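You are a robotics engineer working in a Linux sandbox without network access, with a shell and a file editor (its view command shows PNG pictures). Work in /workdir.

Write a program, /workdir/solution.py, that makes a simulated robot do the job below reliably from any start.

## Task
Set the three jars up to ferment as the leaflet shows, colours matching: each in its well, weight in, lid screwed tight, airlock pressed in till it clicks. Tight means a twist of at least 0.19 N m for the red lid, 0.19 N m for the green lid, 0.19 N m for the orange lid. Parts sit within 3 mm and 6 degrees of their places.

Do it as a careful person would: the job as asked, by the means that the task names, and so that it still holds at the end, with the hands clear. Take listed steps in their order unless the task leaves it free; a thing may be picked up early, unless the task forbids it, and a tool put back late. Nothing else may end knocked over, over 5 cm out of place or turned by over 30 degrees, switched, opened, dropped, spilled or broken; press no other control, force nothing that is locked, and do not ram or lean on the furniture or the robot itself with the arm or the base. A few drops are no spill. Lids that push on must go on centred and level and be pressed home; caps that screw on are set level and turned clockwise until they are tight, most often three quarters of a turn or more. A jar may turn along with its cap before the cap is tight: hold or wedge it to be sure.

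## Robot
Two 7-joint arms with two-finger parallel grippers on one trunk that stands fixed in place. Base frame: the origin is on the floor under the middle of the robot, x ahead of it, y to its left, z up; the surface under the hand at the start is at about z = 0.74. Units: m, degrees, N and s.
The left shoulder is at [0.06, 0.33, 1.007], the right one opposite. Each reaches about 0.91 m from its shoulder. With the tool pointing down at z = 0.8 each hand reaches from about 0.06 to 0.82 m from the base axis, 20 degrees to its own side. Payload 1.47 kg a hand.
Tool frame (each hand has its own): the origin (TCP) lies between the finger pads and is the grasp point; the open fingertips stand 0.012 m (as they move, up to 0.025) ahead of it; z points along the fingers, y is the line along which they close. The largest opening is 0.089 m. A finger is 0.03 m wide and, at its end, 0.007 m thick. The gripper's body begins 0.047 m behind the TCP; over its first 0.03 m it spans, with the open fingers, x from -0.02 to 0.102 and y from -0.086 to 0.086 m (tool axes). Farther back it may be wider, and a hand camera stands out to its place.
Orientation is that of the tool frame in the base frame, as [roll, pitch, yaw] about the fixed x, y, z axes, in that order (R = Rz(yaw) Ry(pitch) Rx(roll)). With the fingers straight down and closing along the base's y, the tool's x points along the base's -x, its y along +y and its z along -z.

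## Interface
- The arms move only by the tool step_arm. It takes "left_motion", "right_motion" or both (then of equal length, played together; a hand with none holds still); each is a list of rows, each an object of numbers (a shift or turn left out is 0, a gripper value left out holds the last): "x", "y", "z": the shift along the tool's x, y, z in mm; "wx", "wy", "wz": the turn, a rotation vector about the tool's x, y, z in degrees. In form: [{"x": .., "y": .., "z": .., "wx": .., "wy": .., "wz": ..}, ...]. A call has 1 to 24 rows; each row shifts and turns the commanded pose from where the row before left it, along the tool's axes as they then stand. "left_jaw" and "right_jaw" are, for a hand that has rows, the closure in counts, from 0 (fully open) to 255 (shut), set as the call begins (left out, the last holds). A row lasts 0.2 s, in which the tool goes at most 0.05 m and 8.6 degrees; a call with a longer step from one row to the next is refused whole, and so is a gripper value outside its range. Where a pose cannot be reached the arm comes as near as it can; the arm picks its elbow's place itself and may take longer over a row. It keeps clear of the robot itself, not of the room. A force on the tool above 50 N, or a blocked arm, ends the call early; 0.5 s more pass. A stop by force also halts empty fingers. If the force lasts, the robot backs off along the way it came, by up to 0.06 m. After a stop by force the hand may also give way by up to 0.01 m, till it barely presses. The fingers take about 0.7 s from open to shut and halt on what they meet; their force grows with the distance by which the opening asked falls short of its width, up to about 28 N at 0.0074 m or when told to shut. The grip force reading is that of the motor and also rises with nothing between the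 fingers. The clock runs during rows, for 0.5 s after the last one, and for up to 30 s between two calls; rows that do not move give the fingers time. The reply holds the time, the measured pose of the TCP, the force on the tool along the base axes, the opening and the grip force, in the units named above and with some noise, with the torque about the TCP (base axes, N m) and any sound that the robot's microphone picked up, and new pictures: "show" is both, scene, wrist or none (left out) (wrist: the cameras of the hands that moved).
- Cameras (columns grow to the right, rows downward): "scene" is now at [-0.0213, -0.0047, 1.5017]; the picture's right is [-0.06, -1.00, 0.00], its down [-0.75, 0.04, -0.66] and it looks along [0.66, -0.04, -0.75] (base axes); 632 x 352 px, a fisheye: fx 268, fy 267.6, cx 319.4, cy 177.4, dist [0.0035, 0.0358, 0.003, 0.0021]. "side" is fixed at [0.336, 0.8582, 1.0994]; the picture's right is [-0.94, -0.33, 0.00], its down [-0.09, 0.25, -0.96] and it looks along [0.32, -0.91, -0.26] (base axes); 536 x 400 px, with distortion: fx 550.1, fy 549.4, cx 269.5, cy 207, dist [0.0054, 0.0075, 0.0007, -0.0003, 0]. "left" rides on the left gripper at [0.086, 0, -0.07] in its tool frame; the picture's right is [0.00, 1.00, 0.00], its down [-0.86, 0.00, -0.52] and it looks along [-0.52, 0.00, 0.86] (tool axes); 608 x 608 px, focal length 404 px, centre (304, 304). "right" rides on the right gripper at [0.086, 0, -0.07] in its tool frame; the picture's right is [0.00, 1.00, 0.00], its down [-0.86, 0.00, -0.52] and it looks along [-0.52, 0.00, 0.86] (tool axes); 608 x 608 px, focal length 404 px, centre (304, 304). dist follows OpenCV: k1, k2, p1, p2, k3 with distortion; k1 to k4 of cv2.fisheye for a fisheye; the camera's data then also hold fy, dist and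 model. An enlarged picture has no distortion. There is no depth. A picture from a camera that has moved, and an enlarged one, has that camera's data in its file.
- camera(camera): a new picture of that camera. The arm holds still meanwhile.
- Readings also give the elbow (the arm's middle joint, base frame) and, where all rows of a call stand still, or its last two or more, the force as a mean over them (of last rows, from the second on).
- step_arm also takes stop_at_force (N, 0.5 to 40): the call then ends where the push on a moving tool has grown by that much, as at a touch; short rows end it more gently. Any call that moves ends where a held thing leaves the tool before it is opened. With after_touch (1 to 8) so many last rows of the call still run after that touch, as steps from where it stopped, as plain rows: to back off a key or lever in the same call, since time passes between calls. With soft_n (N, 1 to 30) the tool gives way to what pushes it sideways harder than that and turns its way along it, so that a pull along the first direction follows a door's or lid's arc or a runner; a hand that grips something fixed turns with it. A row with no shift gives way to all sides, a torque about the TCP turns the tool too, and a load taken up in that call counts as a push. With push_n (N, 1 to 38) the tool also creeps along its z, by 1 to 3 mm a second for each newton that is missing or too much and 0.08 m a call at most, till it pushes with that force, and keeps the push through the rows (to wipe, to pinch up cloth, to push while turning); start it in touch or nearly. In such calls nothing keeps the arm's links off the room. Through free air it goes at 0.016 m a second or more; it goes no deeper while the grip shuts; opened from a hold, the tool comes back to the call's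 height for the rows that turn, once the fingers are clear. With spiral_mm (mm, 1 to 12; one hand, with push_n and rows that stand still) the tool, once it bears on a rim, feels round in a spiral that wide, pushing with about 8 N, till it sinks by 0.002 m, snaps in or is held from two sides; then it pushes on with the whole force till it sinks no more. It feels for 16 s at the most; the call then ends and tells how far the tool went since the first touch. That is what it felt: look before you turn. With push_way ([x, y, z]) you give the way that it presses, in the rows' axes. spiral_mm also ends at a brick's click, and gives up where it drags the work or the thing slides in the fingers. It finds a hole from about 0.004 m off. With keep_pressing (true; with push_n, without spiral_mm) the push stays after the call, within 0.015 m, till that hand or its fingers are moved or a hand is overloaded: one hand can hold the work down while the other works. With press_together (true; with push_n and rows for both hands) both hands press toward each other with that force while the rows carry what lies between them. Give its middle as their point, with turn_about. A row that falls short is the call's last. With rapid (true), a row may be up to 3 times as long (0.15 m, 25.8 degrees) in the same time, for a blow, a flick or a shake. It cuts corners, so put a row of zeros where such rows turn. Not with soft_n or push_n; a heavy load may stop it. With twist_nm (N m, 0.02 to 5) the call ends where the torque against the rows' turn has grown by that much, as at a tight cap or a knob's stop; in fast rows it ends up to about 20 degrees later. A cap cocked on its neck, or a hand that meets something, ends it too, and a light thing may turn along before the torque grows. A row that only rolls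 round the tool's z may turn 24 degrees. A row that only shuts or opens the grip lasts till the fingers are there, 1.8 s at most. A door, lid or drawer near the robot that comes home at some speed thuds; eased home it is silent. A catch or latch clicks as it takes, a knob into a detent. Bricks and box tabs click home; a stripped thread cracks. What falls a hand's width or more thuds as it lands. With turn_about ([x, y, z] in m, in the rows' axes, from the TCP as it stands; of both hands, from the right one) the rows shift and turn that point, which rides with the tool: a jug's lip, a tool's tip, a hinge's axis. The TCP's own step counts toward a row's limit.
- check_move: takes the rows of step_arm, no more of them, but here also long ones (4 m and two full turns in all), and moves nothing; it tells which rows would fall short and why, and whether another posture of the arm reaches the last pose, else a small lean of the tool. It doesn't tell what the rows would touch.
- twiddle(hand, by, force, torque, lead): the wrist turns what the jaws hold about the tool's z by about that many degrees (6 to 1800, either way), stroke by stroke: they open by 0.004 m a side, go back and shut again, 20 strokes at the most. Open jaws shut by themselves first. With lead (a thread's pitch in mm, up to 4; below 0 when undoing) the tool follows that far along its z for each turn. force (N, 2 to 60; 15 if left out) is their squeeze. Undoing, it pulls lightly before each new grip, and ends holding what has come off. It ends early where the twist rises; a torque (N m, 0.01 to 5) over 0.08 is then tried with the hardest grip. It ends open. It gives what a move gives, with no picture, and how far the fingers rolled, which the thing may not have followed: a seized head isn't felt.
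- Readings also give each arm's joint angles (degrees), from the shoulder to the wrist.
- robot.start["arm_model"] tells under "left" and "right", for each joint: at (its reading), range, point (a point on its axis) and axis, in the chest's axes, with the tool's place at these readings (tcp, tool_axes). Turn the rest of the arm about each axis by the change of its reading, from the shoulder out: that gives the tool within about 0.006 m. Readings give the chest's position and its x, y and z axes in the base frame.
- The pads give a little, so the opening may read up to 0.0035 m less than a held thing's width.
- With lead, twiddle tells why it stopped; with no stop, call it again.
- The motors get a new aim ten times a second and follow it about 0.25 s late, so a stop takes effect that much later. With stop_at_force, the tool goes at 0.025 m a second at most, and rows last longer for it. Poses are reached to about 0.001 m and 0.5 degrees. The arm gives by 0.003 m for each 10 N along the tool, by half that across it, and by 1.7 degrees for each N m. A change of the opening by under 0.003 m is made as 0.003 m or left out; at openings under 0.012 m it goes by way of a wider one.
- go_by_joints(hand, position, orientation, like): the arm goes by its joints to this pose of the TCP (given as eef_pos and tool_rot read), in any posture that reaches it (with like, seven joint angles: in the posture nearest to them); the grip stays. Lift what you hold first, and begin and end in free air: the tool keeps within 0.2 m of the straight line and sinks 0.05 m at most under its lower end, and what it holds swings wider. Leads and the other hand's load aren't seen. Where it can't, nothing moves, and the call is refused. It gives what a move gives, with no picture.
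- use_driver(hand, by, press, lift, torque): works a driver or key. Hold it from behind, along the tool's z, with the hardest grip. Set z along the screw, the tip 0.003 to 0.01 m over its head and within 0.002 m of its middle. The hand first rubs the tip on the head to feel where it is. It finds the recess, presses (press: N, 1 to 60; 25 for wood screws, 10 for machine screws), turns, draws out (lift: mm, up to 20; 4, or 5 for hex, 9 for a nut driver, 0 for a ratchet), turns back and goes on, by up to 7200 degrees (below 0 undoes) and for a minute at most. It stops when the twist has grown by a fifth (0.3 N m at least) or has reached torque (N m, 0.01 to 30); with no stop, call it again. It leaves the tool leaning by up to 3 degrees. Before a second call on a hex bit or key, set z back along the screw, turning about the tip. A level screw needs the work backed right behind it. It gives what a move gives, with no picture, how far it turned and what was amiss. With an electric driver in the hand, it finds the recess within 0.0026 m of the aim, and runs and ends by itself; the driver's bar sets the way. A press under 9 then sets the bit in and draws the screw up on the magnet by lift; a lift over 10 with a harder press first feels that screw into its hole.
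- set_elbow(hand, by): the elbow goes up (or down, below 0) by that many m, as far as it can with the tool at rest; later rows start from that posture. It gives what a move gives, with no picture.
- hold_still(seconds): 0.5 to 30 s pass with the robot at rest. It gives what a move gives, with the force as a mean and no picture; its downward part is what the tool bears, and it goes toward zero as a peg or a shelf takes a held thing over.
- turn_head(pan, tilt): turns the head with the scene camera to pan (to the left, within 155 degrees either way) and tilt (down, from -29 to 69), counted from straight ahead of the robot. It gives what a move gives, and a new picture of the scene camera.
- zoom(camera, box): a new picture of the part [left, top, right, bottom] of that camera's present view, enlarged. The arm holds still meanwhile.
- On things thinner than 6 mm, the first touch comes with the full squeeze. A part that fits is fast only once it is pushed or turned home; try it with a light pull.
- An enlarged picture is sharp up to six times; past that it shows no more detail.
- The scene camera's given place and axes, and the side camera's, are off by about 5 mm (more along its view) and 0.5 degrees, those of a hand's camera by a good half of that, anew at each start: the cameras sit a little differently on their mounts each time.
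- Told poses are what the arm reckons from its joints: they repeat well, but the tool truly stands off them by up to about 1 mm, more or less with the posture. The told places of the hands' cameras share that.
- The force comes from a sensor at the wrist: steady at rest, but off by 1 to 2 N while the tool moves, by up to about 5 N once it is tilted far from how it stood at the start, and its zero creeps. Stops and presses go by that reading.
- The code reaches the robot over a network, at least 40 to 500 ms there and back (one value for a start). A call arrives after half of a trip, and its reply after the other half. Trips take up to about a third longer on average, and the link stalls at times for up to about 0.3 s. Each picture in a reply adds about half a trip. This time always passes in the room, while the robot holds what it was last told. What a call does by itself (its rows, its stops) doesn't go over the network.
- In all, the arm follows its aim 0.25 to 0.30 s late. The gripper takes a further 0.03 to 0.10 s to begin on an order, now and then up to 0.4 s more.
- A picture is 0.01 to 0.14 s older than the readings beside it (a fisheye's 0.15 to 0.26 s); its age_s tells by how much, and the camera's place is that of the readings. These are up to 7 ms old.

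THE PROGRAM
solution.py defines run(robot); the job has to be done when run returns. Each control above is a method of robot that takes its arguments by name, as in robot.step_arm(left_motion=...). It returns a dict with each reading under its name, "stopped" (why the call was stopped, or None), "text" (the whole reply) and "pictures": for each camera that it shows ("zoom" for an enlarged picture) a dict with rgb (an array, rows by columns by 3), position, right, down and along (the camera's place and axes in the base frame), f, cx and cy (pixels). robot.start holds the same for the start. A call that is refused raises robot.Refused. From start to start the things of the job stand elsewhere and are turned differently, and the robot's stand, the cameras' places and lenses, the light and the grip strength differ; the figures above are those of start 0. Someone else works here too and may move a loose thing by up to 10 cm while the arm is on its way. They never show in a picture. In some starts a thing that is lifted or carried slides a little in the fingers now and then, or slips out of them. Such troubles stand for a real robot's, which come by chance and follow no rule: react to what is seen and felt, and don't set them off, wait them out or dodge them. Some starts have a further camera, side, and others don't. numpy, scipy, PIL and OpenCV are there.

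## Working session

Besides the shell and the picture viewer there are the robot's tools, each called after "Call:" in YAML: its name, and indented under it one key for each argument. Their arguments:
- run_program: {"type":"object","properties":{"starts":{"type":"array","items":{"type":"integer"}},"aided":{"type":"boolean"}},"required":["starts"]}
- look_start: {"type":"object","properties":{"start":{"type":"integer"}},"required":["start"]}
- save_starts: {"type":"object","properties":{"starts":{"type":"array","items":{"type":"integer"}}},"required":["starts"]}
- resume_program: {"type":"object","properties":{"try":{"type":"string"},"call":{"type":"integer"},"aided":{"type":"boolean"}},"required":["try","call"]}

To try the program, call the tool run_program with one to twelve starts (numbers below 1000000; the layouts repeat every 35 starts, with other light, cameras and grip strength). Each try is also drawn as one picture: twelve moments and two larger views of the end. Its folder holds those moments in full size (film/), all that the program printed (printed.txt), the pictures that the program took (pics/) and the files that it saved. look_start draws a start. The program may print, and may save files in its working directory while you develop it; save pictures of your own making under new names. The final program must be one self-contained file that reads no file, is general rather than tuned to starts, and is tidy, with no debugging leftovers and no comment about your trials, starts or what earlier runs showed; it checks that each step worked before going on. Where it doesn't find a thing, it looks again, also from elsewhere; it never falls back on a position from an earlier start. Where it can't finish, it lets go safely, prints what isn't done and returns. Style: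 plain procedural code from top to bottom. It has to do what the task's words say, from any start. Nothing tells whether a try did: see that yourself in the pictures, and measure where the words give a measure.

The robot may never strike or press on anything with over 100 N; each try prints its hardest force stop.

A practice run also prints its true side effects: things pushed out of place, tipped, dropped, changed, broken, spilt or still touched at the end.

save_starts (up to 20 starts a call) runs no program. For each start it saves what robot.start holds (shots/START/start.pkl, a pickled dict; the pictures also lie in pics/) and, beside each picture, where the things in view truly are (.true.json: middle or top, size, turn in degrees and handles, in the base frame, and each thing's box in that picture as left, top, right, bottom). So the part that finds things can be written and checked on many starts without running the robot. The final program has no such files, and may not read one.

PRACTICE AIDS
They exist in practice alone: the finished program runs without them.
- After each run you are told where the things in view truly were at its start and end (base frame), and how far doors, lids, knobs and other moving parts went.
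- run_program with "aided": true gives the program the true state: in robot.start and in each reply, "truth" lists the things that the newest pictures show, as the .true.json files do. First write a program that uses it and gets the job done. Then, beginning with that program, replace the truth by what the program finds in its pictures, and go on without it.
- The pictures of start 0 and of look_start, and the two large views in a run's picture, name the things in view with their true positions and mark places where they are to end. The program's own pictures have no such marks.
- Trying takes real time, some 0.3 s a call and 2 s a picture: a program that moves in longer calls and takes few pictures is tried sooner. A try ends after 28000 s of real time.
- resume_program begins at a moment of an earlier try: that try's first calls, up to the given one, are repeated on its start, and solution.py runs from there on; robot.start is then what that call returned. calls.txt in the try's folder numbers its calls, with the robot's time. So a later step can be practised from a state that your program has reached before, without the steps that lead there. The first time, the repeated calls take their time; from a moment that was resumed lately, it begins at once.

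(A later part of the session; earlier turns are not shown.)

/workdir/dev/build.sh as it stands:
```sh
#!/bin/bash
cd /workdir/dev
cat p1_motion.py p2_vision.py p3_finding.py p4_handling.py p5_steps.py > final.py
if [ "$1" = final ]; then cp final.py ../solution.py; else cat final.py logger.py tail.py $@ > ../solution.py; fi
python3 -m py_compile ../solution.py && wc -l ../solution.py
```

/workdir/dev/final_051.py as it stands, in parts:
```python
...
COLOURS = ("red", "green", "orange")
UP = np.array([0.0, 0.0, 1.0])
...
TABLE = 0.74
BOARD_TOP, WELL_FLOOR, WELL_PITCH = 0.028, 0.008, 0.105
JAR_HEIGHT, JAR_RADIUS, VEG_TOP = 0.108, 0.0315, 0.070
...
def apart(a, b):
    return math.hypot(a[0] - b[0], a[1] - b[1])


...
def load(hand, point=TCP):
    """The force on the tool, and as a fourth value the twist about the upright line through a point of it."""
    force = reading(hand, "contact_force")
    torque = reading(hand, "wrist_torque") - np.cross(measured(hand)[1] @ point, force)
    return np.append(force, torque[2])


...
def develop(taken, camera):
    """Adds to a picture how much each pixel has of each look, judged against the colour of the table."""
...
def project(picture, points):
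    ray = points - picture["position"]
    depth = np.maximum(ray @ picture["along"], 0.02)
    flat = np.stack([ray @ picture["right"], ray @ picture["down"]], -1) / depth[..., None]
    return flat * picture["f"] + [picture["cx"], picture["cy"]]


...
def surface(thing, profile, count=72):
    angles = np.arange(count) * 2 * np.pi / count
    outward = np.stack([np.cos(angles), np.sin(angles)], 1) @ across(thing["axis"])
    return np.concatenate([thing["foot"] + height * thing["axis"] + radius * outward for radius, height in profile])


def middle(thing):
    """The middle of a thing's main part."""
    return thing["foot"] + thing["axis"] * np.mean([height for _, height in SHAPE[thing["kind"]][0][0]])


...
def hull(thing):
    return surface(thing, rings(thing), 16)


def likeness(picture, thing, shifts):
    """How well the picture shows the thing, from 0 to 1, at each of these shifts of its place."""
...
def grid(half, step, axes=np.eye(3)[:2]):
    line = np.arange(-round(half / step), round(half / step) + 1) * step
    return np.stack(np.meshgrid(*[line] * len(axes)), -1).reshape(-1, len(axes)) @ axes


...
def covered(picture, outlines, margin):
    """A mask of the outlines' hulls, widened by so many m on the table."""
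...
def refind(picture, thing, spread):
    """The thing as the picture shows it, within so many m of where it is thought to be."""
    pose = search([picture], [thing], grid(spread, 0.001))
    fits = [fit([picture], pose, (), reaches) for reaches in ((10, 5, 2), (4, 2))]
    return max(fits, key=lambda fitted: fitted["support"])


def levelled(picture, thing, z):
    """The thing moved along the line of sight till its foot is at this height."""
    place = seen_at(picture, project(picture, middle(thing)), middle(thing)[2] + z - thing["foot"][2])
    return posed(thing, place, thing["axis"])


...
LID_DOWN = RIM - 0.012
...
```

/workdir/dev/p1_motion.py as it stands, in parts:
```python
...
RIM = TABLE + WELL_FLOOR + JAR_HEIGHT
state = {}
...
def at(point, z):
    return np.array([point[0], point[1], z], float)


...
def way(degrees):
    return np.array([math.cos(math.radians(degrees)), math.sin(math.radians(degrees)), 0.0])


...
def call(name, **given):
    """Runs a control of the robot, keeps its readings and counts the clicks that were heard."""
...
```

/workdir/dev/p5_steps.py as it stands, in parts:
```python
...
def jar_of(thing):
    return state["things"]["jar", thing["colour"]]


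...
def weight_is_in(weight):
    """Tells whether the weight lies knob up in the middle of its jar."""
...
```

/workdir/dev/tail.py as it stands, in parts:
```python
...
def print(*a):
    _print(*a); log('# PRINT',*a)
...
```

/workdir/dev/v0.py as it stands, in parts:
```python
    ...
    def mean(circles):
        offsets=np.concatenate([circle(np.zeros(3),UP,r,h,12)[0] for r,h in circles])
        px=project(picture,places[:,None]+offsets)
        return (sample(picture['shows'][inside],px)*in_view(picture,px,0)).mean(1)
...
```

```bash
cd /workdir/dev; sed -n '/^def posed/,/^def refind/p' p2_vision.py; cat > ../solution.py <<'EOF'
import numpy as np, pickle, math
def run(robot):
    r=robot.turn_head(pan=0,tilt=48); c=r['pictures']['scene']; out=[]
    for y in (0.058,-0.047,-0.153):
        ray=np.array([0.686,y,0.83])-c['position']; flat=np.array([ray@c['right'],ray@c['down']]); n=np.linalg.norm(flat)
        u,v=np.array([c['cx'],c['cy']])+c['f']*flat/n*math.atan2(n,ray@c['along'])
        z=robot.zoom(camera='scene',box=[int(u-27),int(v-15),int(u+27),int(v+15)]); out.append((z['pictures']['zoom'],z['truth'])); print(z['pictures']['zoom']['f'],z['pictures']['zoom']['rgb'].shape)
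    pickle.dump(out,open('z.pkl','wb'))
EOF
```

```text
def posed(thing, place, axis):
    """The thing with the middle of its main part at this place."""
    thing = dict(thing, axis=axis)
    return dict(thing, foot=thing["foot"] + place - middle(thing))


def seen_at(picture, pixel, z):
    """The point at this height that a pixel shows."""
    flat = (pixel - [picture["cx"], picture["cy"]]) / picture["f"]
    ray = picture["along"] + flat @ [picture["right"], picture["down"]]
    return picture["position"] + ray * (z - picture["position"][2]) / ray[2]


def resting_poses(thing, picture, pixel, rests, floor=TABLE, step=20):
    """The thing in each of these rests and in every direction, at this spot of the picture."""
    poses = []
    for tilt, height in rests:
        for heading in range(0, 360, step) if tilt % 180 else [0]:
            axis = UP * math.cos(math.radians(tilt)) + way(heading) * math.sin(math.radians(tilt))
            z = middle(dict(thing, foot=UP * (floor + height), axis=axis))[2]
            poses.append(posed(thing, seen_at(picture, pixel, z), axis))
    return poses


def on_table(point):
    return 0.27 < point[0] < 1.02 and abs(point[1]) < 0.66


def pixels_per_metre(picture):
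    return picture["f"] / (picture["position"][2] - TABLE)


def papers(picture):
    """The outlines of the large white patches."""
    white = (picture["shows"]["white"] > 0.5).astype(np.uint8)
    outlines = cv2.findContours(white, cv2.RETR_EXTERNAL, cv2.CHAIN_APPROX_NONE)[0]
    return [outline for outline in outlines if cv2.contourArea(outline) > (0.07 * pixels_per_metre(picture)) ** 2]


def covered(picture, outlines, margin):
    """A mask of the outlines' hulls, widened by so many m on the table."""
    mask = np.zeros(picture["hue"].shape[:2], np.float32)
    for outline in outlines:
        corners = cv2.convexHull(outline.astype(np.int32))
        cv2.fillConvexPoly(mask, corners, 1.0)
        cv2.polylines(mask, [corners], True, 1.0, 1 + int(2 * margin * pixels_per_metre(picture)))
    return mask


def sightings(picture, thing, others):
    """The places where the picture shows something like the thing, but for the others and the leaflet's drawings."""
    taken = covered(picture, [project(picture, hull(other)) for other in others], 0.0)
    paper = covered(picture, papers(picture), 0.006)
    reach, found = int(0.02 * pixels_per_metre(picture)), []
    look = SHAPE[thing["kind"]][0][1].format(thing["colour"])
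    crowd = cv2.GaussianBlur(picture["shows"][look] * (1 - taken), (0, 0), reach / 2)
    peaks = (crowd > 0.06) & (crowd >= cv2.dilate(crowd, np.ones((2 * reach + 1,) * 2, np.uint8)))
    pixels = cv2.connectedComponentsWithStats(peaks.astype(np.uint8))[3][1:]
    for pixel, rest in itertools.product(pixels, RESTS[thing["kind"]]):
        poses = resting_poses(thing, picture, pixel, [rest])
        if not on_table(middle(poses[0])):
            continue
        pose = search([picture], poses, grid(0.048 if thing["kind"] == "well" else 0.03, 0.002))
        if pose["score"] > 0.25:
            poses = resting_poses(thing, picture, project(picture, middle(pose)), [rest])
            pose = search([picture], poses, grid(0.012, 0.001))
            spots = project(picture, np.array([[middle(pose), at(pose["foot"], TABLE + 0.01)]]))
            if pose["score"] > 0.35 and sample(taken, spots)[0, 0] + sample(paper, spots)[0, 1] < 0.5:
                found.append(pose)
    return found


def find_edges(picture, thing, part, reach):
    """Pairs points of a part's outline with the edges that lie within so many pixels across it."""
    points = surface(thing, part[0])
    corners = cv2.convexHull(project(picture, points).astype(np.float32), returnPoints=False)[:, 0]
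    loop = points[np.append(corners, corners[0])]
    lengths = np.append(0, np.cumsum(np.linalg.norm(np.diff(project(picture, loop), axis=0), axis=1)))
    rows = np.arange(OUTLINE_POINTS)
    points = np.stack([np.interp(rows * lengths[-1] / OUTLINE_POINTS, lengths, column) for column in loop.T], 1)
    pixels = project(picture, points)
    normals = (np.roll(pixels, -1, 0) - np.roll(pixels, 1, 0)) @ [[0, -1], [1, 0]]
    normals /= np.linalg.norm(normals, axis=1, keepdims=True)
    steps = np.arange(-reach - 3, reach + 3.1, 0.5)
    lines = pixels[:, None] + steps[:, None] * normals[:, None]
    hues, own = sample(picture["hue"], lines), sample(picture["shows"][part[1].format(thing["colour"])], lines)
    change = np.linalg.norm(hues[:, 7:-3] - hues[:, 3:-7], axis=2)
    ends = own[:, :-10] - own[:, 10:]
    best = 1 + (change * (0.1 + np.maximum(ends, 0)))[:, 1:-1].argmax(1)
    for _ in range(2):
        best = np.clip(best + np.argmax([change[rows, best + k] for k in (-1, 0, 1)], 0) - 1, 1, change.shape[1] - 2)
    before, peak, after = (change[rows, best + k] for k in (-1, 0, 1))
    fine = 0.5 * (before - after) / np.minimum(before + after - 2 * peak, -1e-6)
    edges = pixels + (steps[best + 5] + 0.5 * np.clip(fine, -1, 1))[:, None] * normals
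    clear = (peak > 0.025) & (peak >= np.maximum(before, after)) & (ends[rows, best] > 0.15)
    clear &= in_view(picture, pixels, reach + 4)
    return points[clear], normals[clear], edges[clear]


def fit(pictures, thing, turns=(), reaches=(10, 5, 2)):
    """Shifts and turns the thing till its outline lies on the pictures' edges. Support is the share of it that does."""
    turns = 30 * np.reshape(turns, (-1, 3))
    for reach in reaches:
        pairs = [(picture, *find_edges(picture, thing, part, reach))
                 for picture in pictures for part in EDGES[thing["kind"]]]
        if sum(len(points) for _, points, _, _ in pairs) < 12:
            return dict(thing, support=0.0)
        centre = middle(thing)

        def misses(change):
            shift, turn = change[:3], change[3:] @ turns
            return np.concatenate([
                ((project(picture, points + shift + np.cross(turn, points - centre)) - edges) * normals).sum(1)
                for picture, points, normals, edges in pairs])

        solved = least_squares(misses, np.zeros(3 + len(turns)), loss="cauchy", f_scale=reach / 6, x_scale=0.001)
        thing = posed(thing, centre + solved.x[:3], Rotation.from_rotvec(solved.x[3:] @ turns).apply(thing["axis"]))
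    return dict(thing, support=np.count_nonzero(abs(solved.fun) < 0.8) / OUTLINE_POINTS / len(pairs))


def refind(picture, thing, spread):
```

Call:
resume_program:
  try: "051_start2105"
  call: 550
  aided: true

```text
start 2105: the program ran to its end; ended at 1101 s after 4 calls; force stops 0; side effects: none; picture: runs/062_start2105/film.png
truly, at the start (base frame, m): jar board middle [0.685, -0.05, 0.754], turned -90.0 degrees; beet jar middle [0.866, 0.218, 0.794], turned -49.0 degrees; glass weight middle [0.617, 0.293, 0.751], turned -126.0 degrees; bean jar middle [0.714, 0.328, 0.794], turned -86.0 degrees; glass weight middle [0.487, 0.106, 0.751], turned -115.0 degrees; carrot jar middle [0.676, 0.186, 0.794], turned -93.0 degrees; glass weight middle [0.562, 0.088, 0.751], turned -120.0 degrees; red lid middle [0.593, -0.463, 0.75], turned -108.0 degrees; red airlock middle [0.756, -0.336, 0.793], turned -90.0 degrees; green lid middle [0.539, -0.335, 0.75], turned -77.0 degrees; green airlock middle [0.757, -0.406, 0.793], turned -90.0 degrees; orange lid middle [0.667, -0.298, 0.75], turned -102.0 degrees; orange airlock middle [0.756, -0.266, 0.793], turned -90.0 degrees; airlock stand middle [0.756, -0.336, 0.754], turned -90.0 degrees
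truly, at the end (base frame, m): jar board middle [0.686, -0.049, 0.754], turned -90.0 degrees; beet jar middle [0.686, 0.058, 0.802], turned -68.0 degrees; glass weight middle [0.686, 0.057, 0.829], turned -160.0 degrees; bean jar middle [0.686, -0.047, 0.802], turned -120.0 degrees; glass weight middle [0.683, -0.153, 0.829], turned -150.0 degrees; carrot jar middle [0.686, -0.153, 0.802], turned -122.0 degrees; glass weight middle [0.685, -0.047, 0.829], turned -129.0 degrees; red lid middle [0.686, 0.058, 0.854], turned -114.0 degrees; red airlock middle [0.686, 0.058, 0.89], turned 1.0 degrees; green lid middle [0.686, -0.047, 0.854], turned -96.0 degrees; green airlock middle [0.686, -0.047, 0.89], turned -66.0 degrees; orange lid middle [0.686, -0.153, 0.854], turned 16.0 degrees; orange airlock middle [0.686, -0.153, 0.89], turned -59.0 degrees
2357.7 (632, 632, 3)
2357.7 (632, 632, 3)
2357.7 (632, 632, 3)
```

```bash
cd /workdir/dev; cp final_051.py ../solution.py; python3 - <<'EOF'
import pickle,cv2,numpy as np,glob
Z=pickle.load(open(glob.glob('../runs/062*')[0]+'/z.pkl','rb'))
cv2.imwrite('m.png',np.hstack([z['rgb'][:,116:516,::-1] for z,_ in Z]))
EOF
```

```text
(no output)
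```

View /workdir/dev/m.png

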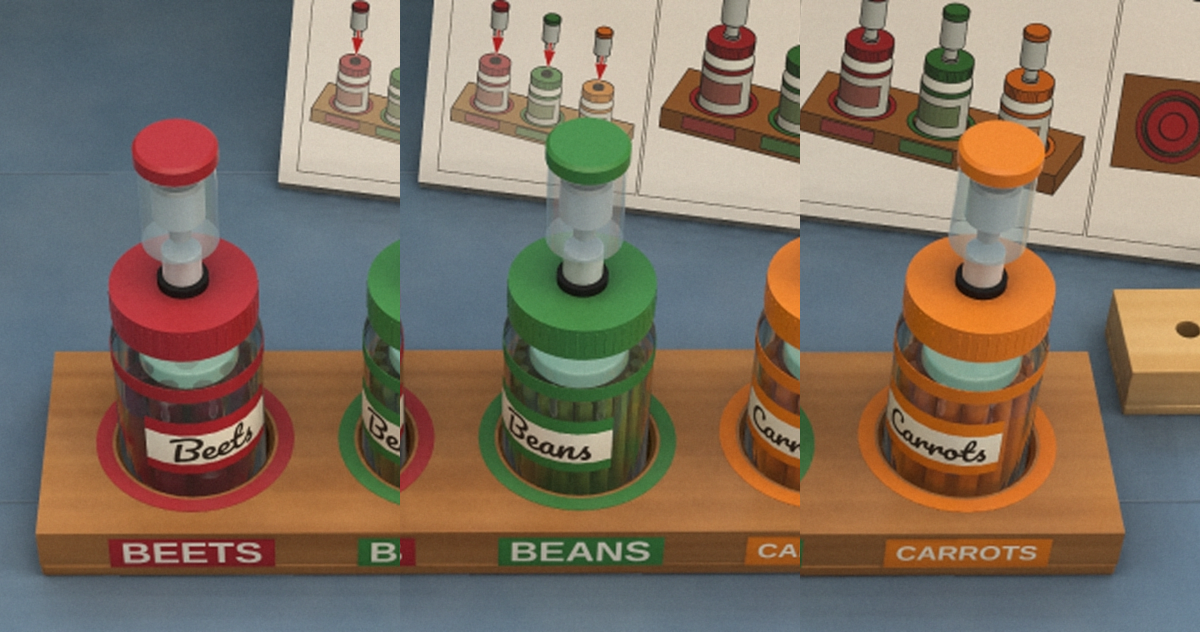

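```bash
cd /workdir/dev; cat > e21.py <<'EOF'

RNG=np.random.default_rng(int(time.time()*1000)%100000); Z=[]; OFF={}
def head_zoom(tag):
    head=call("turn_head",pan=0,tilt=48)["pictures"]["scene"]
    ray=at(state["wells"]["green"]["foot"],RIM-0.02)-head["position"]; flat=np.array([ray@head["right"],ray@head["down"]]); n=np.linalg.norm(flat)
    u,v=np.array([head["cx"],head["cy"]])+head["f"]*flat/n*math.atan2(n,ray@head["along"])
    z=call("zoom",camera="scene",box=[int(u-40),int(v-20),int(u+40),int(v+20)])
    Z.append(dict(tag=tag,pic=z["pictures"]["zoom"],truth=z["truth"],things=copy.deepcopy(state["things"]),wells=copy.deepcopy(state["wells"]),table=state["table"]["scene"],shift=state["head shift"],off=dict(OFF)))
    pickle.dump(Z,open('z.pkl','wb'))
_seat=seat
def seat(hand,thing,place,*a):
    if thing['kind']=='weight': place=place+RNG.uniform(0.0005,0.0022)*way(RNG.uniform(0,360))
    return _seat(hand,thing,place,*a)
def _any(w):
    weight_is_in(w)
    if w['there']: OFF[w['colour']]=w['foot']-jar_of(w)['foot']
    return w['there']
STEPS=tuple((k,c,_any if k=='weight' else a,b,e) for k,c,a,b,e in STEPS[:3])
_withdraw=withdraw
def withdraw():
    _withdraw()
    if len(OFF)==3: head_zoom('lids' if state['things']['lid','orange']['placed'] else 'open')
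EOF
./build.sh e21.py
```

```text
1646 ../solution.py
```

Call:
run_program:
  starts: [3001,3002,3003,3004,3005,3006,3007,3008]
  aided: true

```text
start 3001: the program ran to its end; ended at 750 s after 388 calls; force stops 0; side effects: none; picture: runs/063_start3001/film.png
truly, at the start (base frame, m): jar board middle [0.703, -0.063, 0.754], turned -89.0 degrees; beet jar middle [0.67, 0.287, 0.794], turned -107.0 degrees; glass weight middle [0.478, 0.238, 0.751], turned -57.0 degrees; bean jar middle [0.604, 0.392, 0.794], turned -54.0 degrees; glass weight middle [0.493, 0.166, 0.751], turned -87.0 degrees; carrot jar middle [0.726, 0.185, 0.794], turned -93.0 degrees; glass weight middle [0.593, 0.14, 0.751], turned -52.0 degrees; red lid middle [0.64, -0.47, 0.75], turned -77.0 degrees; red airlock middle [0.74, -0.378, 0.793], turned -86.0 degrees; green lid middle [0.522, -0.35, 0.75], turned -128.0 degrees; green airlock middle [0.745, -0.448, 0.793], turned -86.0 degrees; orange lid middle [0.488, -0.161, 0.75], turned -92.0 degrees; orange airlock middle [0.735, -0.308, 0.793], turned -86.0 degrees; airlock stand middle [0.74, -0.378, 0.754], turned -86.0 degrees
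truly, at the end (base frame, m): jar board middle [0.704, -0.062, 0.754], turned -89.0 degrees; beet jar middle [0.702, 0.044, 0.802], turned -139.0 degrees; glass weight middle [0.705, -0.064, 0.829], turned -103.0 degrees; bean jar middle [0.704, -0.061, 0.802], turned -92.0 degrees; glass weight middle [0.704, -0.167, 0.829], turned -121.0 degrees; carrot jar middle [0.704, -0.166, 0.802], turned -103.0 degrees; glass weight middle [0.702, 0.042, 0.829], turned -83.0 degrees; red lid middle [0.702, 0.044, 0.854], turned -64.0 degrees; red airlock middle [0.74, -0.378, 0.793], turned -86.0 degrees; green lid middle [0.704, -0.061, 0.854], turned -149.0 degrees; green airlock middle [0.745, -0.448, 0.793], turned -86.0 degrees; orange lid middle [0.704, -0.166, 0.854], turned -133.0 degrees; orange airlock middle [0.735, -0.308, 0.793], turned -86.0 degrees
All three jars are set up.
calls 388 t 749.4 real 889 cpu 45

start 3002: the program ran to its end; ended at 746 s after 408 calls; force stops 0; side effects: none; picture: runs/063_start3002/film.png
truly, at the start (base frame, m): jar board middle [0.715, -0.058, 0.754], turned -93.0 degrees; beet jar middle [0.874, 0.159, 0.794], turned -87.0 degrees; glass weight middle [0.711, 0.349, 0.751], turned -65.0 degrees; bean jar middle [0.619, 0.396, 0.794], turned -70.0 degrees; glass weight middle [0.633, 0.234, 0.751], turned -104.0 degrees; carrot jar middle [0.712, 0.229, 0.794], turned -82.0 degrees; glass weight middle [0.536, 0.145, 0.751], turned -61.0 degrees; red lid middle [0.502, -0.318, 0.75], turned -115.0 degrees; red airlock middle [0.757, -0.354, 0.793], turned -78.0 degrees; green lid middle [0.646, -0.371, 0.75], turned -74.0 degrees; green airlock middle [0.771, -0.422, 0.793], turned -78.0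 degrees; orange lid middle [0.514, -0.118, 0.75], turned -81.0 degrees; orange airlock middle [0.743, -0.285, 0.793], turned -78.0 degrees
truly, at the end (base frame, m): jar board middle [0.716, -0.058, 0.754], turned -93.0 degrees; beet jar middle [0.72, 0.048, 0.802], turned -94.0 degrees; glass weight middle [0.72, 0.049, 0.829], turned -86.0 degrees; bean jar middle [0.716, -0.057, 0.802], turned -110.0 degrees; glass weight middle [0.714, -0.059, 0.829], turned -153.0 degrees; carrot jar middle [0.71, -0.163, 0.802], turned -104.0 degrees; glass weight middle [0.709, -0.16, 0.829], turned -90.0 degrees; red lid middle [0.72, 0.048, 0.854], turned -126.0 degrees; red airlock middle [0.757, -0.354, 0.793], turned -78.0 degrees; green lid middle [0.716, -0.057, 0.854], turned -68.0 degrees; green airlock middle [0.771, -0.422, 0.793], turned -78.0 degrees; orange lid middle [0.71, -0.163, 0.854], turned -137.0 degrees; orange airlock middle [0.743, -0.285, 0.793], turned -78.0 degrees
All three jars are set up.
calls 408 t 745.3 real 886 cpu 50

start 3003: the program ran to its end; ended at 666 s after 377 calls; force stops 0; side effects: none; picture: runs/063_start3003/film.png
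truly, at the start (base frame, m): jar board middle [0.685, -0.05, 0.754], turned -90.0 degrees; beet jar middle [0.7, 0.279, 0.794], turned -106.0 degrees; glass weight middle [0.509, 0.28, 0.751], turned -72.0 degrees; bean jar middle [0.626, 0.386, 0.794], turned -75.0 degrees; glass weight middle [0.486, 0.113, 0.751], turned -127.0 degrees; carrot jar middle [0.853, 0.169, 0.794], turned -132.0 degrees; glass weight middle [0.578, 0.125, 0.751], turned -112.0 degrees; red lid middle [0.475, -0.334, 0.75], turned -71.0 degrees; red airlock middle [0.7, -0.402, 0.793], turned -84.0 degrees; green lid middle [0.572, -0.327, 0.75], turned -93.0 degrees; green airlock middle [0.708, -0.472, 0.793], turned -84.0 degrees; orange lid middle [0.496, -0.147, 0.75], turned -116.0 degrees; orange airlock middle [0.692, -0.333, 0.793], turned -84.0 degrees; airlock stand middle [0.7, -0.402, 0.754], turned -84.0 degrees
truly, at the end (base frame, m): jar board middle [0.686, -0.049, 0.754], turned -90.0 degrees; beet jar middle [0.685, 0.056, 0.802], turned -136.0 degrees; glass weight middle [0.685, 0.053, 0.829], turned -102.0 degrees; bean jar middle [0.687, -0.048, 0.802], turned -113.0 degrees; glass weight middle [0.686, -0.154, 0.829], turned -158.0 degrees; carrot jar middle [0.686, -0.155, 0.802], turned -156.0 degrees; glass weight middle [0.688, -0.045, 0.829], turned -109.0 degrees; red lid middle [0.685, 0.056, 0.854], turned -85.0 degrees; red airlock middle [0.7, -0.402, 0.793], turned -84.0 degrees; green lid middle [0.687, -0.048, 0.854], turned -147.0 degrees; green airlock middle [0.708, -0.472, 0.793], turned -84.0 degrees; orange lid middle [0.686, -0.155, 0.854], turned -173.0 degrees; orange airlock middle [0.692, -0.333, 0.793], turned -84.0 degrees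; airlock stand middle [0.7, -0.402, 0.754], turned -84.0 degrees
All three jars are set up.
calls 377 t 665.6 real 835 cpu 37

start 3004: the program ran to its end; ended at 804 s after 384 calls; force stops 0; side effects: none; picture: runs/063_start3004/film.png
truly, at the start (base frame, m): jar board middle [0.685, -0.05, 0.754], turned -90.0 degrees; beet jar middle [0.83, 0.159, 0.794], turned -62.0 degrees; glass weight middle [0.457, 0.218, 0.751], turned -104.0 degrees; bean jar middle [0.796, 0.377, 0.794], turned -108.0 degrees; glass weight middle [0.599, 0.246, 0.751], turned -82.0 degrees; carrot jar middle [0.687, 0.197, 0.794], turned -110.0 degrees; glass weight middle [0.578, 0.059, 0.751], turned -84.0 degrees; red lid middle [0.531, -0.456, 0.75], turned -60.0 degrees; red airlock middle [0.761, -0.367, 0.793], turned -91.0 degrees; green lid middle [0.526, -0.254, 0.75], turned -112.0 degrees; green airlock middle [0.761, -0.437, 0.793], turned -91.0 degrees; orange lid middle [0.652, -0.277, 0.75], turned -78.0 degrees; orange airlock middle [0.762, -0.297, 0.793], turned -91.0 degrees; airlock stand middle [0.761, -0.367, 0.754], turned -91.0 degrees; leaflet middle [0.912, -0.301, 0.873], turned -88.0 degrees
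truly, at the end (base frame, m): jar board middle [0.687, -0.049, 0.754], turned -90.0 degrees; beet jar middle [0.686, 0.057, 0.802], turned -78.0 degrees; glass weight middle [0.689, -0.05, 0.829], turned -146.0 degrees; bean jar middle [0.687, -0.048, 0.802], turned -145.0 degrees; glass weight middle [0.688, 0.056, 0.829], turned -97.0 degrees; carrot jar middle [0.687, -0.154, 0.802], turned -143.0 degrees; glass weight middle [0.687, -0.153, 0.829], turned 131.0 degrees; red lid middle [0.686, 0.057, 0.854], turned -61.0 degrees; red airlock middle [0.761, -0.367, 0.793], turned -91.0 degrees; green lid middle [0.687, -0.048, 0.854], turned -180.0 degrees; green airlock middle [0.761, -0.437, 0.793], turned -91.0 degrees; orange lid middle [0.687, -0.154, 0.854], turned -49.0 degrees; orange airlock middle [0.762, -0.297, 0.793], turned -91.0 degrees
The green lid: it is no longer there.
All three jars are set up.
calls 384 t 803.0 real 921 cpu 39

start 3005: the program ran to its end; ended at 805 s after 403 calls; force stops 0; side effects: none; picture: runs/063_start3005/film.png
truly, at the start (base frame, m): jar board middle [0.719, -0.059, 0.754], turned -89.0 degrees; beet jar middle [0.881, 0.156, 0.794], turned -119.0 degrees; glass weight middle [0.651, 0.234, 0.751], turned -53.0 degrees; bean jar middle [0.831, 0.35, 0.794], turned -129.0 degrees; glass weight middle [0.571, 0.272, 0.751], turned -89.0 degrees; carrot jar middle [0.749, 0.215, 0.794], turned -80.0 degrees; glass weight middle [0.593, 0.126, 0.751], turned -119.0 degrees; red lid middle [0.637, -0.45, 0.75], turned -107.0 degrees; red airlock middle [0.731, -0.348, 0.793], turned -92.0 degrees; green lid middle [0.59, -0.342, 0.75], turned -78.0 degrees; green airlock middle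 [0.729, -0.418, 0.793], turned -92.0 degrees; orange lid middle [0.541, -0.194, 0.75], turned -99.0 degrees; orange airlock middle [0.733, -0.278, 0.793], turned -92.0 degrees; airlock stand middle [0.731, -0.348, 0.754], turned -92.0 degrees
truly, at the end (base frame, m): jar board middle [0.72, -0.058, 0.754], turned -89.0 degrees; beet jar middle [0.717, 0.047, 0.802], turned -133.0 degrees; glass weight middle [0.716, 0.047, 0.829], turned -67.0 degrees; bean jar middle [0.721, -0.058, 0.802], turned -167.0 degrees; glass weight middle [0.721, -0.055, 0.829], turned -137.0 degrees; carrot jar middle [0.721, -0.162, 0.802], turned -105.0 degrees; glass weight middle [0.72, -0.159, 0.829], turned -177.0 degrees; red lid middle [0.717, 0.047, 0.854], turned -106.0 degrees; red airlock middle [0.731, -0.348, 0.793], turned -92.0 degrees; green lid middle [0.721, -0.058, 0.854], turned -102.0 degrees; green airlock middle [0.729, -0.418, 0.793], turned -92.0 degrees; orange lid middle [0.721, -0.162, 0.854], turned -140.0 degrees; orange airlock middle [0.733, -0.278, 0.793], turned -92.0 degrees
All three jars are set up.
calls 403 t 804.5 real 945 cpu 51

start 3006: the program ran to its end; ended at 647 s after 368 calls; force stops 0; side effects: none; picture: runs/063_start3006/film.png
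truly, at the start (base frame, m): jar board middle [0.716, -0.053, 0.754], turned -87.0 degrees; beet jar middle [0.83, 0.276, 0.794], turned -73.0 degrees; glass weight middle [0.465, 0.292, 0.751], turned -112.0 degrees; bean jar middle [0.678, 0.324, 0.794], turned -64.0 degrees; glass weight middle [0.453, 0.12, 0.751], turned -72.0 degrees; carrot jar middle [0.839, 0.072, 0.794], turned -85.0 degrees; glass weight middle [0.527, 0.087, 0.751], turned -59.0 degrees; red lid middle [0.542, -0.429, 0.75], turned -119.0 degrees; red airlock middle [0.738, -0.344, 0.793], turned -83.0 degrees; green lid middle [0.481, -0.231, 0.75], turned -119.0 degrees; green airlock middle [0.746, -0.413, 0.793], turned -83.0 degrees; orange lid middle [0.59, -0.131, 0.75], turned -82.0 degrees; orange airlock middle [0.729, -0.274, 0.793], turned -83.0 degrees; airlock stand middle [0.738, -0.344, 0.754], turned -83.0 degrees
truly, at the end (base frame, m): jar board middle [0.717, -0.052, 0.754], turned -87.0 degrees; beet jar middle [0.711, 0.054, 0.802], turned -102.0 degrees; glass weight middle [0.711, 0.053, 0.829], turned -142.0 degrees; bean jar middle [0.717, -0.051, 0.802], turned -101.0 degrees; glass weight middle [0.724, -0.155, 0.829], turned -108.0 degrees; carrot jar middle [0.722, -0.156, 0.802], turned -112.0 degrees; glass weight middle [0.716, -0.054, 0.829], turned -88.0 degrees; red lid middle [0.711, 0.054, 0.854], turned -117.0 degrees; red airlock middle [0.738, -0.344, 0.793], turned -83.0 degrees; green lid middle [0.717, -0.051, 0.854], turned -155.0 degrees; green airlock middle [0.746, -0.413, 0.793], turned -83.0 degrees; orange lid middle [0.722, -0.156, 0.854], turned -144.0 degrees; orange airlock middle [0.729, -0.274, 0.793], turned -83.0 degrees
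All three jars are set up.
calls 368 t 647.1 real 799 cpu 37

start 3007: the program ran to its end; ended at 675 s after 395 calls; force stops 0; side effects: none; picture: runs/063_start3007/film.png
truly, at the start (base frame, m): jar board middle [0.692, -0.044, 0.754], turned -90.0 degrees; beet jar middle [0.866, 0.197, 0.794], turned -55.0 degrees; glass weight middle [0.471, 0.293, 0.751], turned -116.0 degrees; bean jar middle [0.844, 0.325, 0.794], turned -76.0 degrees; glass weight middle [0.469, 0.17, 0.751], turned -122.0 degrees; carrot jar middle [0.689, 0.19, 0.794], turned -84.0 degrees; glass weight middle [0.492, 0.023, 0.751], turned -105.0 degrees; red lid middle [0.474, -0.314, 0.75], turned -99.0 degrees; red airlock middle [0.722, -0.405, 0.793], turned -78.0 degrees; green lid middle [0.599, -0.385, 0.75], turned -96.0 degrees; green airlock middle [0.736, -0.473, 0.793], turned -78.0 degrees; orange lid middle [0.569, -0.221, 0.75], turned -67.0 degrees; orange airlock middle [0.708, -0.336, 0.793], turned -78.0 degrees
truly, at the end (base frame, m): jar board middle [0.694, -0.043, 0.754], turned -90.0 degrees; beet jar middle [0.694, 0.063, 0.802], turned -68.0 degrees; glass weight middle [0.695, 0.062, 0.829], turned -145.0 degrees; bean jar middle [0.694, -0.042, 0.802], turned -109.0 degrees; glass weight middle [0.694, -0.039, 0.829], turned -146.0 degrees; carrot jar middle [0.693, -0.147, 0.802], turned -114.0 degrees; glass weight middle [0.695, -0.148, 0.829], turned -142.0 degrees; red lid middle [0.694, 0.063, 0.854], turned -111.0 degrees; red airlock middle [0.722, -0.405, 0.793], turned -78.0 degrees; green lid middle [0.694, -0.042, 0.854], turned -67.0 degrees; green airlock middle [0.736, -0.473, 0.793], turned -78.0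 degrees; orange lid middle [0.693, -0.147, 0.854], turned -82.0 degrees; orange airlock middle [0.708, -0.336, 0.793], turned -78.0 degrees; airlock stand middle [0.722, -0.405, 0.754], turned -78.0 degrees
All three jars are set up.
calls 395 t 675.2 real 868 cpu 38

start 3008: the program ran to its end; ended at 761 s after 424 calls; force stops 0; side effects: none; picture: runs/063_start3008/film.png
truly, at the start (base frame, m): jar board middle [0.703, -0.053, 0.754], turned -91.0 degrees; beet jar middle [0.758, 0.282, 0.794], turned -110.0 degrees; glass weight middle [0.492, 0.206, 0.751], turned -113.0 degrees; bean jar middle [0.796, 0.4, 0.794], turned -66.0 degrees; glass weight middle [0.578, 0.235, 0.751], turned -85.0 degrees; carrot jar middle [0.858, 0.131, 0.794], turned -105.0 degrees; glass weight middle [0.594, 0.089, 0.751], turned -123.0 degrees; red lid middle [0.459, -0.415, 0.75], turned -117.0 degrees; red airlock middle [0.737, -0.362, 0.793], turned -98.0 degrees; green lid middle [0.528, -0.234, 0.75], turned -120.0 degrees; green airlock middle [0.727, -0.431, 0.793], turned -98.0 degrees; orange lid middle [0.552, -0.138, 0.75], turned -97.0 degrees; orange airlock middle [0.746, -0.292, 0.793], turned -98.0 degrees
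truly, at the end (base frame, m): jar board middle [0.703, -0.051, 0.754], turned -91.0 degrees; beet jar middle [0.704, 0.055, 0.802], turned -139.0 degrees; glass weight middle [0.703, -0.049, 0.829], turned -142.0 degrees; bean jar middle [0.703, -0.051, 0.802], turned -91.0 degrees; glass weight middle [0.705, 0.057, 0.829], turned -98.0 degrees; carrot jar middle [0.701, -0.156, 0.802], turned -133.0 degrees; glass weight middle [0.702, -0.159, 0.829], turned -141.0 degrees; red lid middle [0.704, 0.055, 0.854], turned -118.0 degrees; red airlock middle [0.737, -0.362, 0.793], turned -98.0 degrees; green lid middle [0.703, -0.051, 0.854], turned -175.0 degrees; green airlock middle [0.727, -0.431, 0.793], turned -98.0 degrees; orange lid middle [0.701, -0.156, 0.854], turned -154.0 degrees; orange airlock middle [0.746, -0.292, 0.793], turned -98.0 degrees
The green jar: it slipped out of the fingers.
All three jars are set up.
calls 424 t 760.9 real 951 cpu 43
```

```bash
cd /workdir/dev; cp final_051.py ../solution.py; python3 - <<'EOF'
import pickle,cv2,numpy as np,glob
rows=[]
for d in sorted(glob.glob('../runs/063*')):
    Z=pickle.load(open(d+'/z.pkl','rb')); z=Z[-1]; print(d[-4:],z['tag'],z['pic']['f'],z['pic']['rgb'].shape,{c:np.round(v[:2]*1e3,1).tolist() for c,v in z['off'].items()})
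    h=z['pic']['rgb'].shape[0]; rows.append(z['pic']['rgb'][h//2-90:h//2+60,:,::-1])
cv2.imwrite('m.png',np.hstack([np.vstack(rows[:4]),np.vstack(rows[4:])]))
EOF
```

```text
3001 lids 2073.0 (632, 632, 3) {'red': [0.3, -2.0], 'green': [2.0, -2.8], 'orange': [-0.2, -0.7]}
3002 lids 2073.0 (632, 632, 3) {'red': [-0.2, 0.5], 'green': [-1.1, -2.8], 'orange': [-1.0, 2.0]}
3003 lids 2079.2 (632, 632, 3) {'red': [0.6, -3.0], 'green': [0.8, 3.2], 'orange': [0.4, 0.7]}
3004 lids 2079.2 (632, 632, 3) {'red': [2.2, -0.5], 'green': [3.4, -1.4], 'orange': [-0.7, 0.7]}
3005 lids 2073.0 (632, 632, 3) {'red': [-1.0, -1.3], 'green': [0.0, 2.9], 'orange': [-1.1, 3.2]}
3006 lids 2073.0 (632, 632, 3) {'red': [-0.3, -1.0], 'green': [-0.2, -3.1], 'orange': [1.5, 0.6]}
3007 lids 2079.2 (632, 632, 3) {'red': [0.8, -1.3], 'green': [-1.3, 3.0], 'orange': [0.9, -2.2]}
3008 lids 2076.2 (632, 632, 3) {'red': [0.3, 2.2], 'green': [-0.2, 2.2], 'orange': [1.4, -2.7]}
```

View /workdir/dev/m.png

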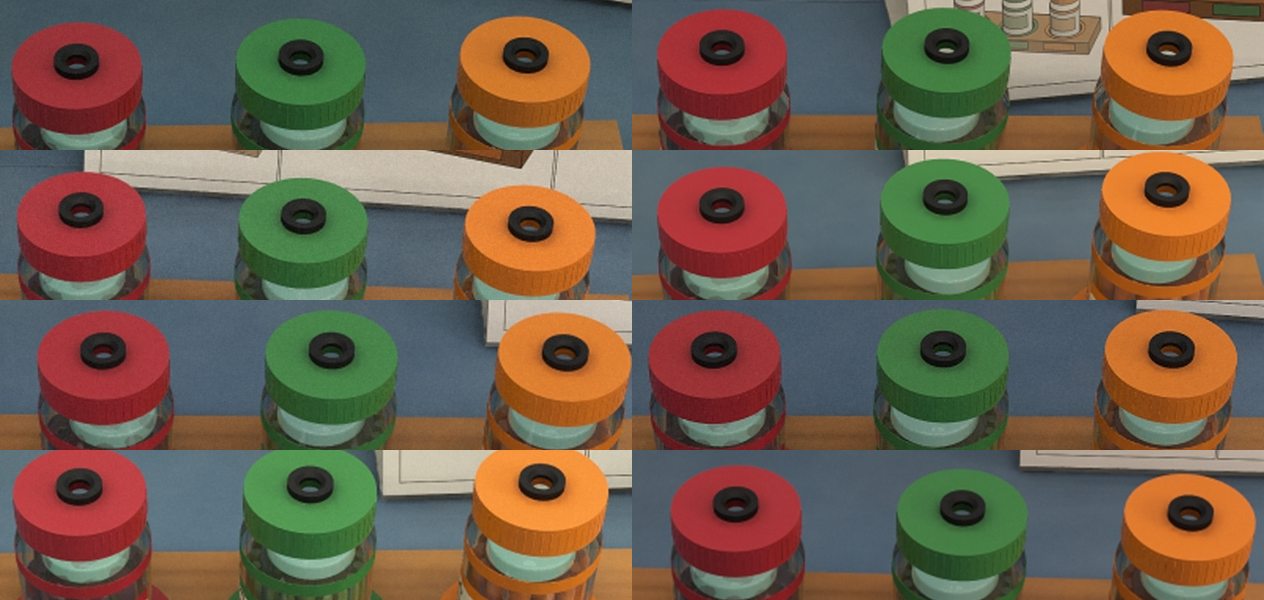

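```bash
cd /workdir/dev; cmp ../solution.py final_051.py && echo clean; cat > t65.py <<'EOF'
import pickle,glob,sys
exec(open('final_051.py').read())
JN={'red':'beet jar','green':'bean jar','orange':'carrot jar'}
def samples(runs=('063',)):
    for d in sorted(sum([glob.glob(f'../runs/{r}*') for r in runs],[])):
        Z=pickle.load(open(d+'/z.pkl','rb')); a,z=Z[0],Z[-1]; state['table']={'scene':z['table']}
        P=develop(z['pic'],'scene'); P=dict(P,position=P['position']+z['shift'])
        for c in COLOURS:
            j=[t for t in z['truth'] if t['name']==JN[c]][0]; j0=[t for t in a['truth'] if t['name']==JN[c]][0]
            w=min([t for t in z['truth'] if 'weight' in t['name']],key=lambda t:apart(t['centre'],j['centre']))
            hand=Rotation.from_euler('z',j['yaw']-j0['yaw'],degrees=True).apply(z['off'][c])[:2]*1e3
            yield d[-4:],c,P,z['things'],(np.array(w['centre'])-j['centre'])[:2]*1e3,hand
def offset(picture,lid,weight,mode):
    lid=levelled(picture,refind(picture,lid,0.015),LID_DOWN)
    weight=dict(weight,foot=at(lid['foot'],TABLE+WELL_FLOOR+VEG_TOP),axis=UP)
    band=surface(weight,[(0.031,0.0115)])
    window=covered(picture,[project(picture,band)],0)*(1-covered(picture,[project(picture,hull(lid))],0.0005))
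    veiled=dict(picture,shows={'glass':0.5+window*(picture['shows']['glass']-0.5)})
    shifts=grid(0.007,0.0002); sc=likeness(veiled,weight,shifts)
    w=np.maximum(sc-sc.max()*mode,0)
    return w@shifts/w.sum(),sc.max(),lid,veiled,weight
if __name__=='__main__':
    S=list(samples()); tiles=[]
    for mode in (0.999,0.95,0.9):
        E=[]
        for d,c,P,T,true,hand in S:
            o,sc,lid,V,w=offset(P,T['lid',c],T['weight',c],mode); E.append([*(o[:2]*1e3-true),*(o[:2]*1e3-hand),*(hand-true),sc,lid['support']])
            if mode==0.95:
                u,v=project(P,middle(w)).astype(int); tiles.append(cv2.resize(np.pad(V['shows']['glass'],80)[v+70:v+130,u+15:u+145],None,fx=1.6,fy=1.6))
        E=np.array(E); print(mode,'mean',E.mean(0).round(2),'sd',E.std(0).round(2),'min',E.min(0).round(2),'max',E.max(0).round(2),sep='\n  ')
    cv2.imwrite('m.png',255*np.vstack([np.hstack(tiles[i:i+6]) for i in range(0,24,6)]))
EOF
python3 t65.py
```

```text
clean
0.999
  mean
  [ 1.67  0.23  1.68  0.43 -0.01 -0.2   0.26  0.99]
  sd
  [0.81 0.73 0.87 0.72 0.55 0.45 0.01 0.01]
  min
  [ 0.   -1.8  -0.86 -0.82 -1.33 -1.32  0.24  0.94]
  max
  [3.33 1.54 3.28 1.82 1.26 0.3  0.28 1.  ]
0.95
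  mean
  [ 1.67  0.27  1.68  0.47 -0.01 -0.2   0.26  0.99]
  sd
  [0.81 0.74 0.88 0.75 0.55 0.45 0.01 0.01]
  min
  [ 0.05 -1.66 -0.83 -0.67 -1.33 -1.32  0.24  0.94]
  max
  [3.42 1.61 3.37 1.84 1.26 0.3  0.28 1.  ]
0.9
  mean
  [ 1.64  0.3   1.65  0.49 -0.01 -0.2   0.26  0.99]
  sd
  [0.82 0.76 0.89 0.76 0.55 0.45 0.01 0.01]
  min
  [-0.1  -1.59 -0.85 -0.61 -1.33 -1.32  0.24  0.94]
  max
  [3.35 1.68 3.3  1.87 1.26 0.3  0.28 1.  ][ WARN:0@2.657] global loadsave.cpp:1063 imwrite_ Unsupported depth image for selected encoder is fallbacked to CV_8U.
```

View /workdir/dev/m.png

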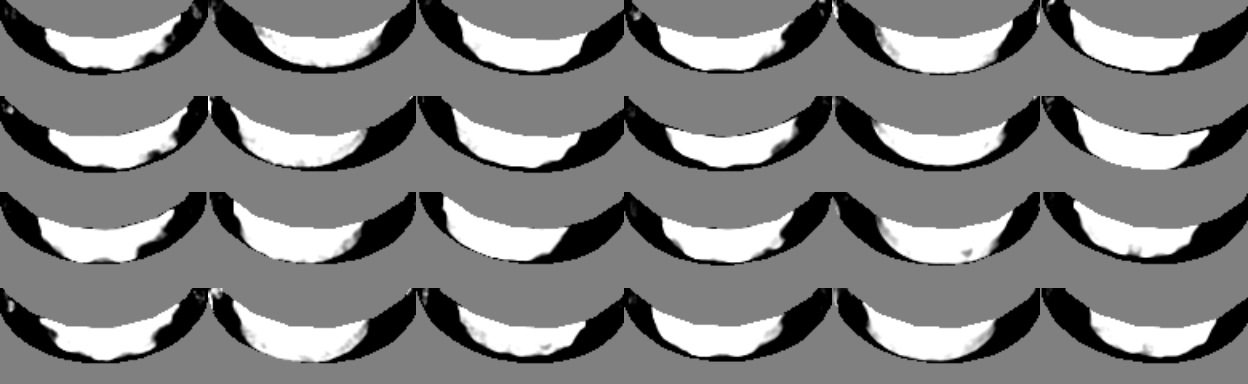

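```bash
cd /workdir && cmp solution.py dev/final_051.py && echo same && wc -l solution.py && python3 -m py_compile solution.py && echo compiles; grep -n -i -E "open\(|pickle|truth|imwrite|np\.save|np\.load|debug|trial|start [0-9]|run [0-9]|TODO" solution.py | head -20
```

```text
same
1535 solution.py
compiles
```

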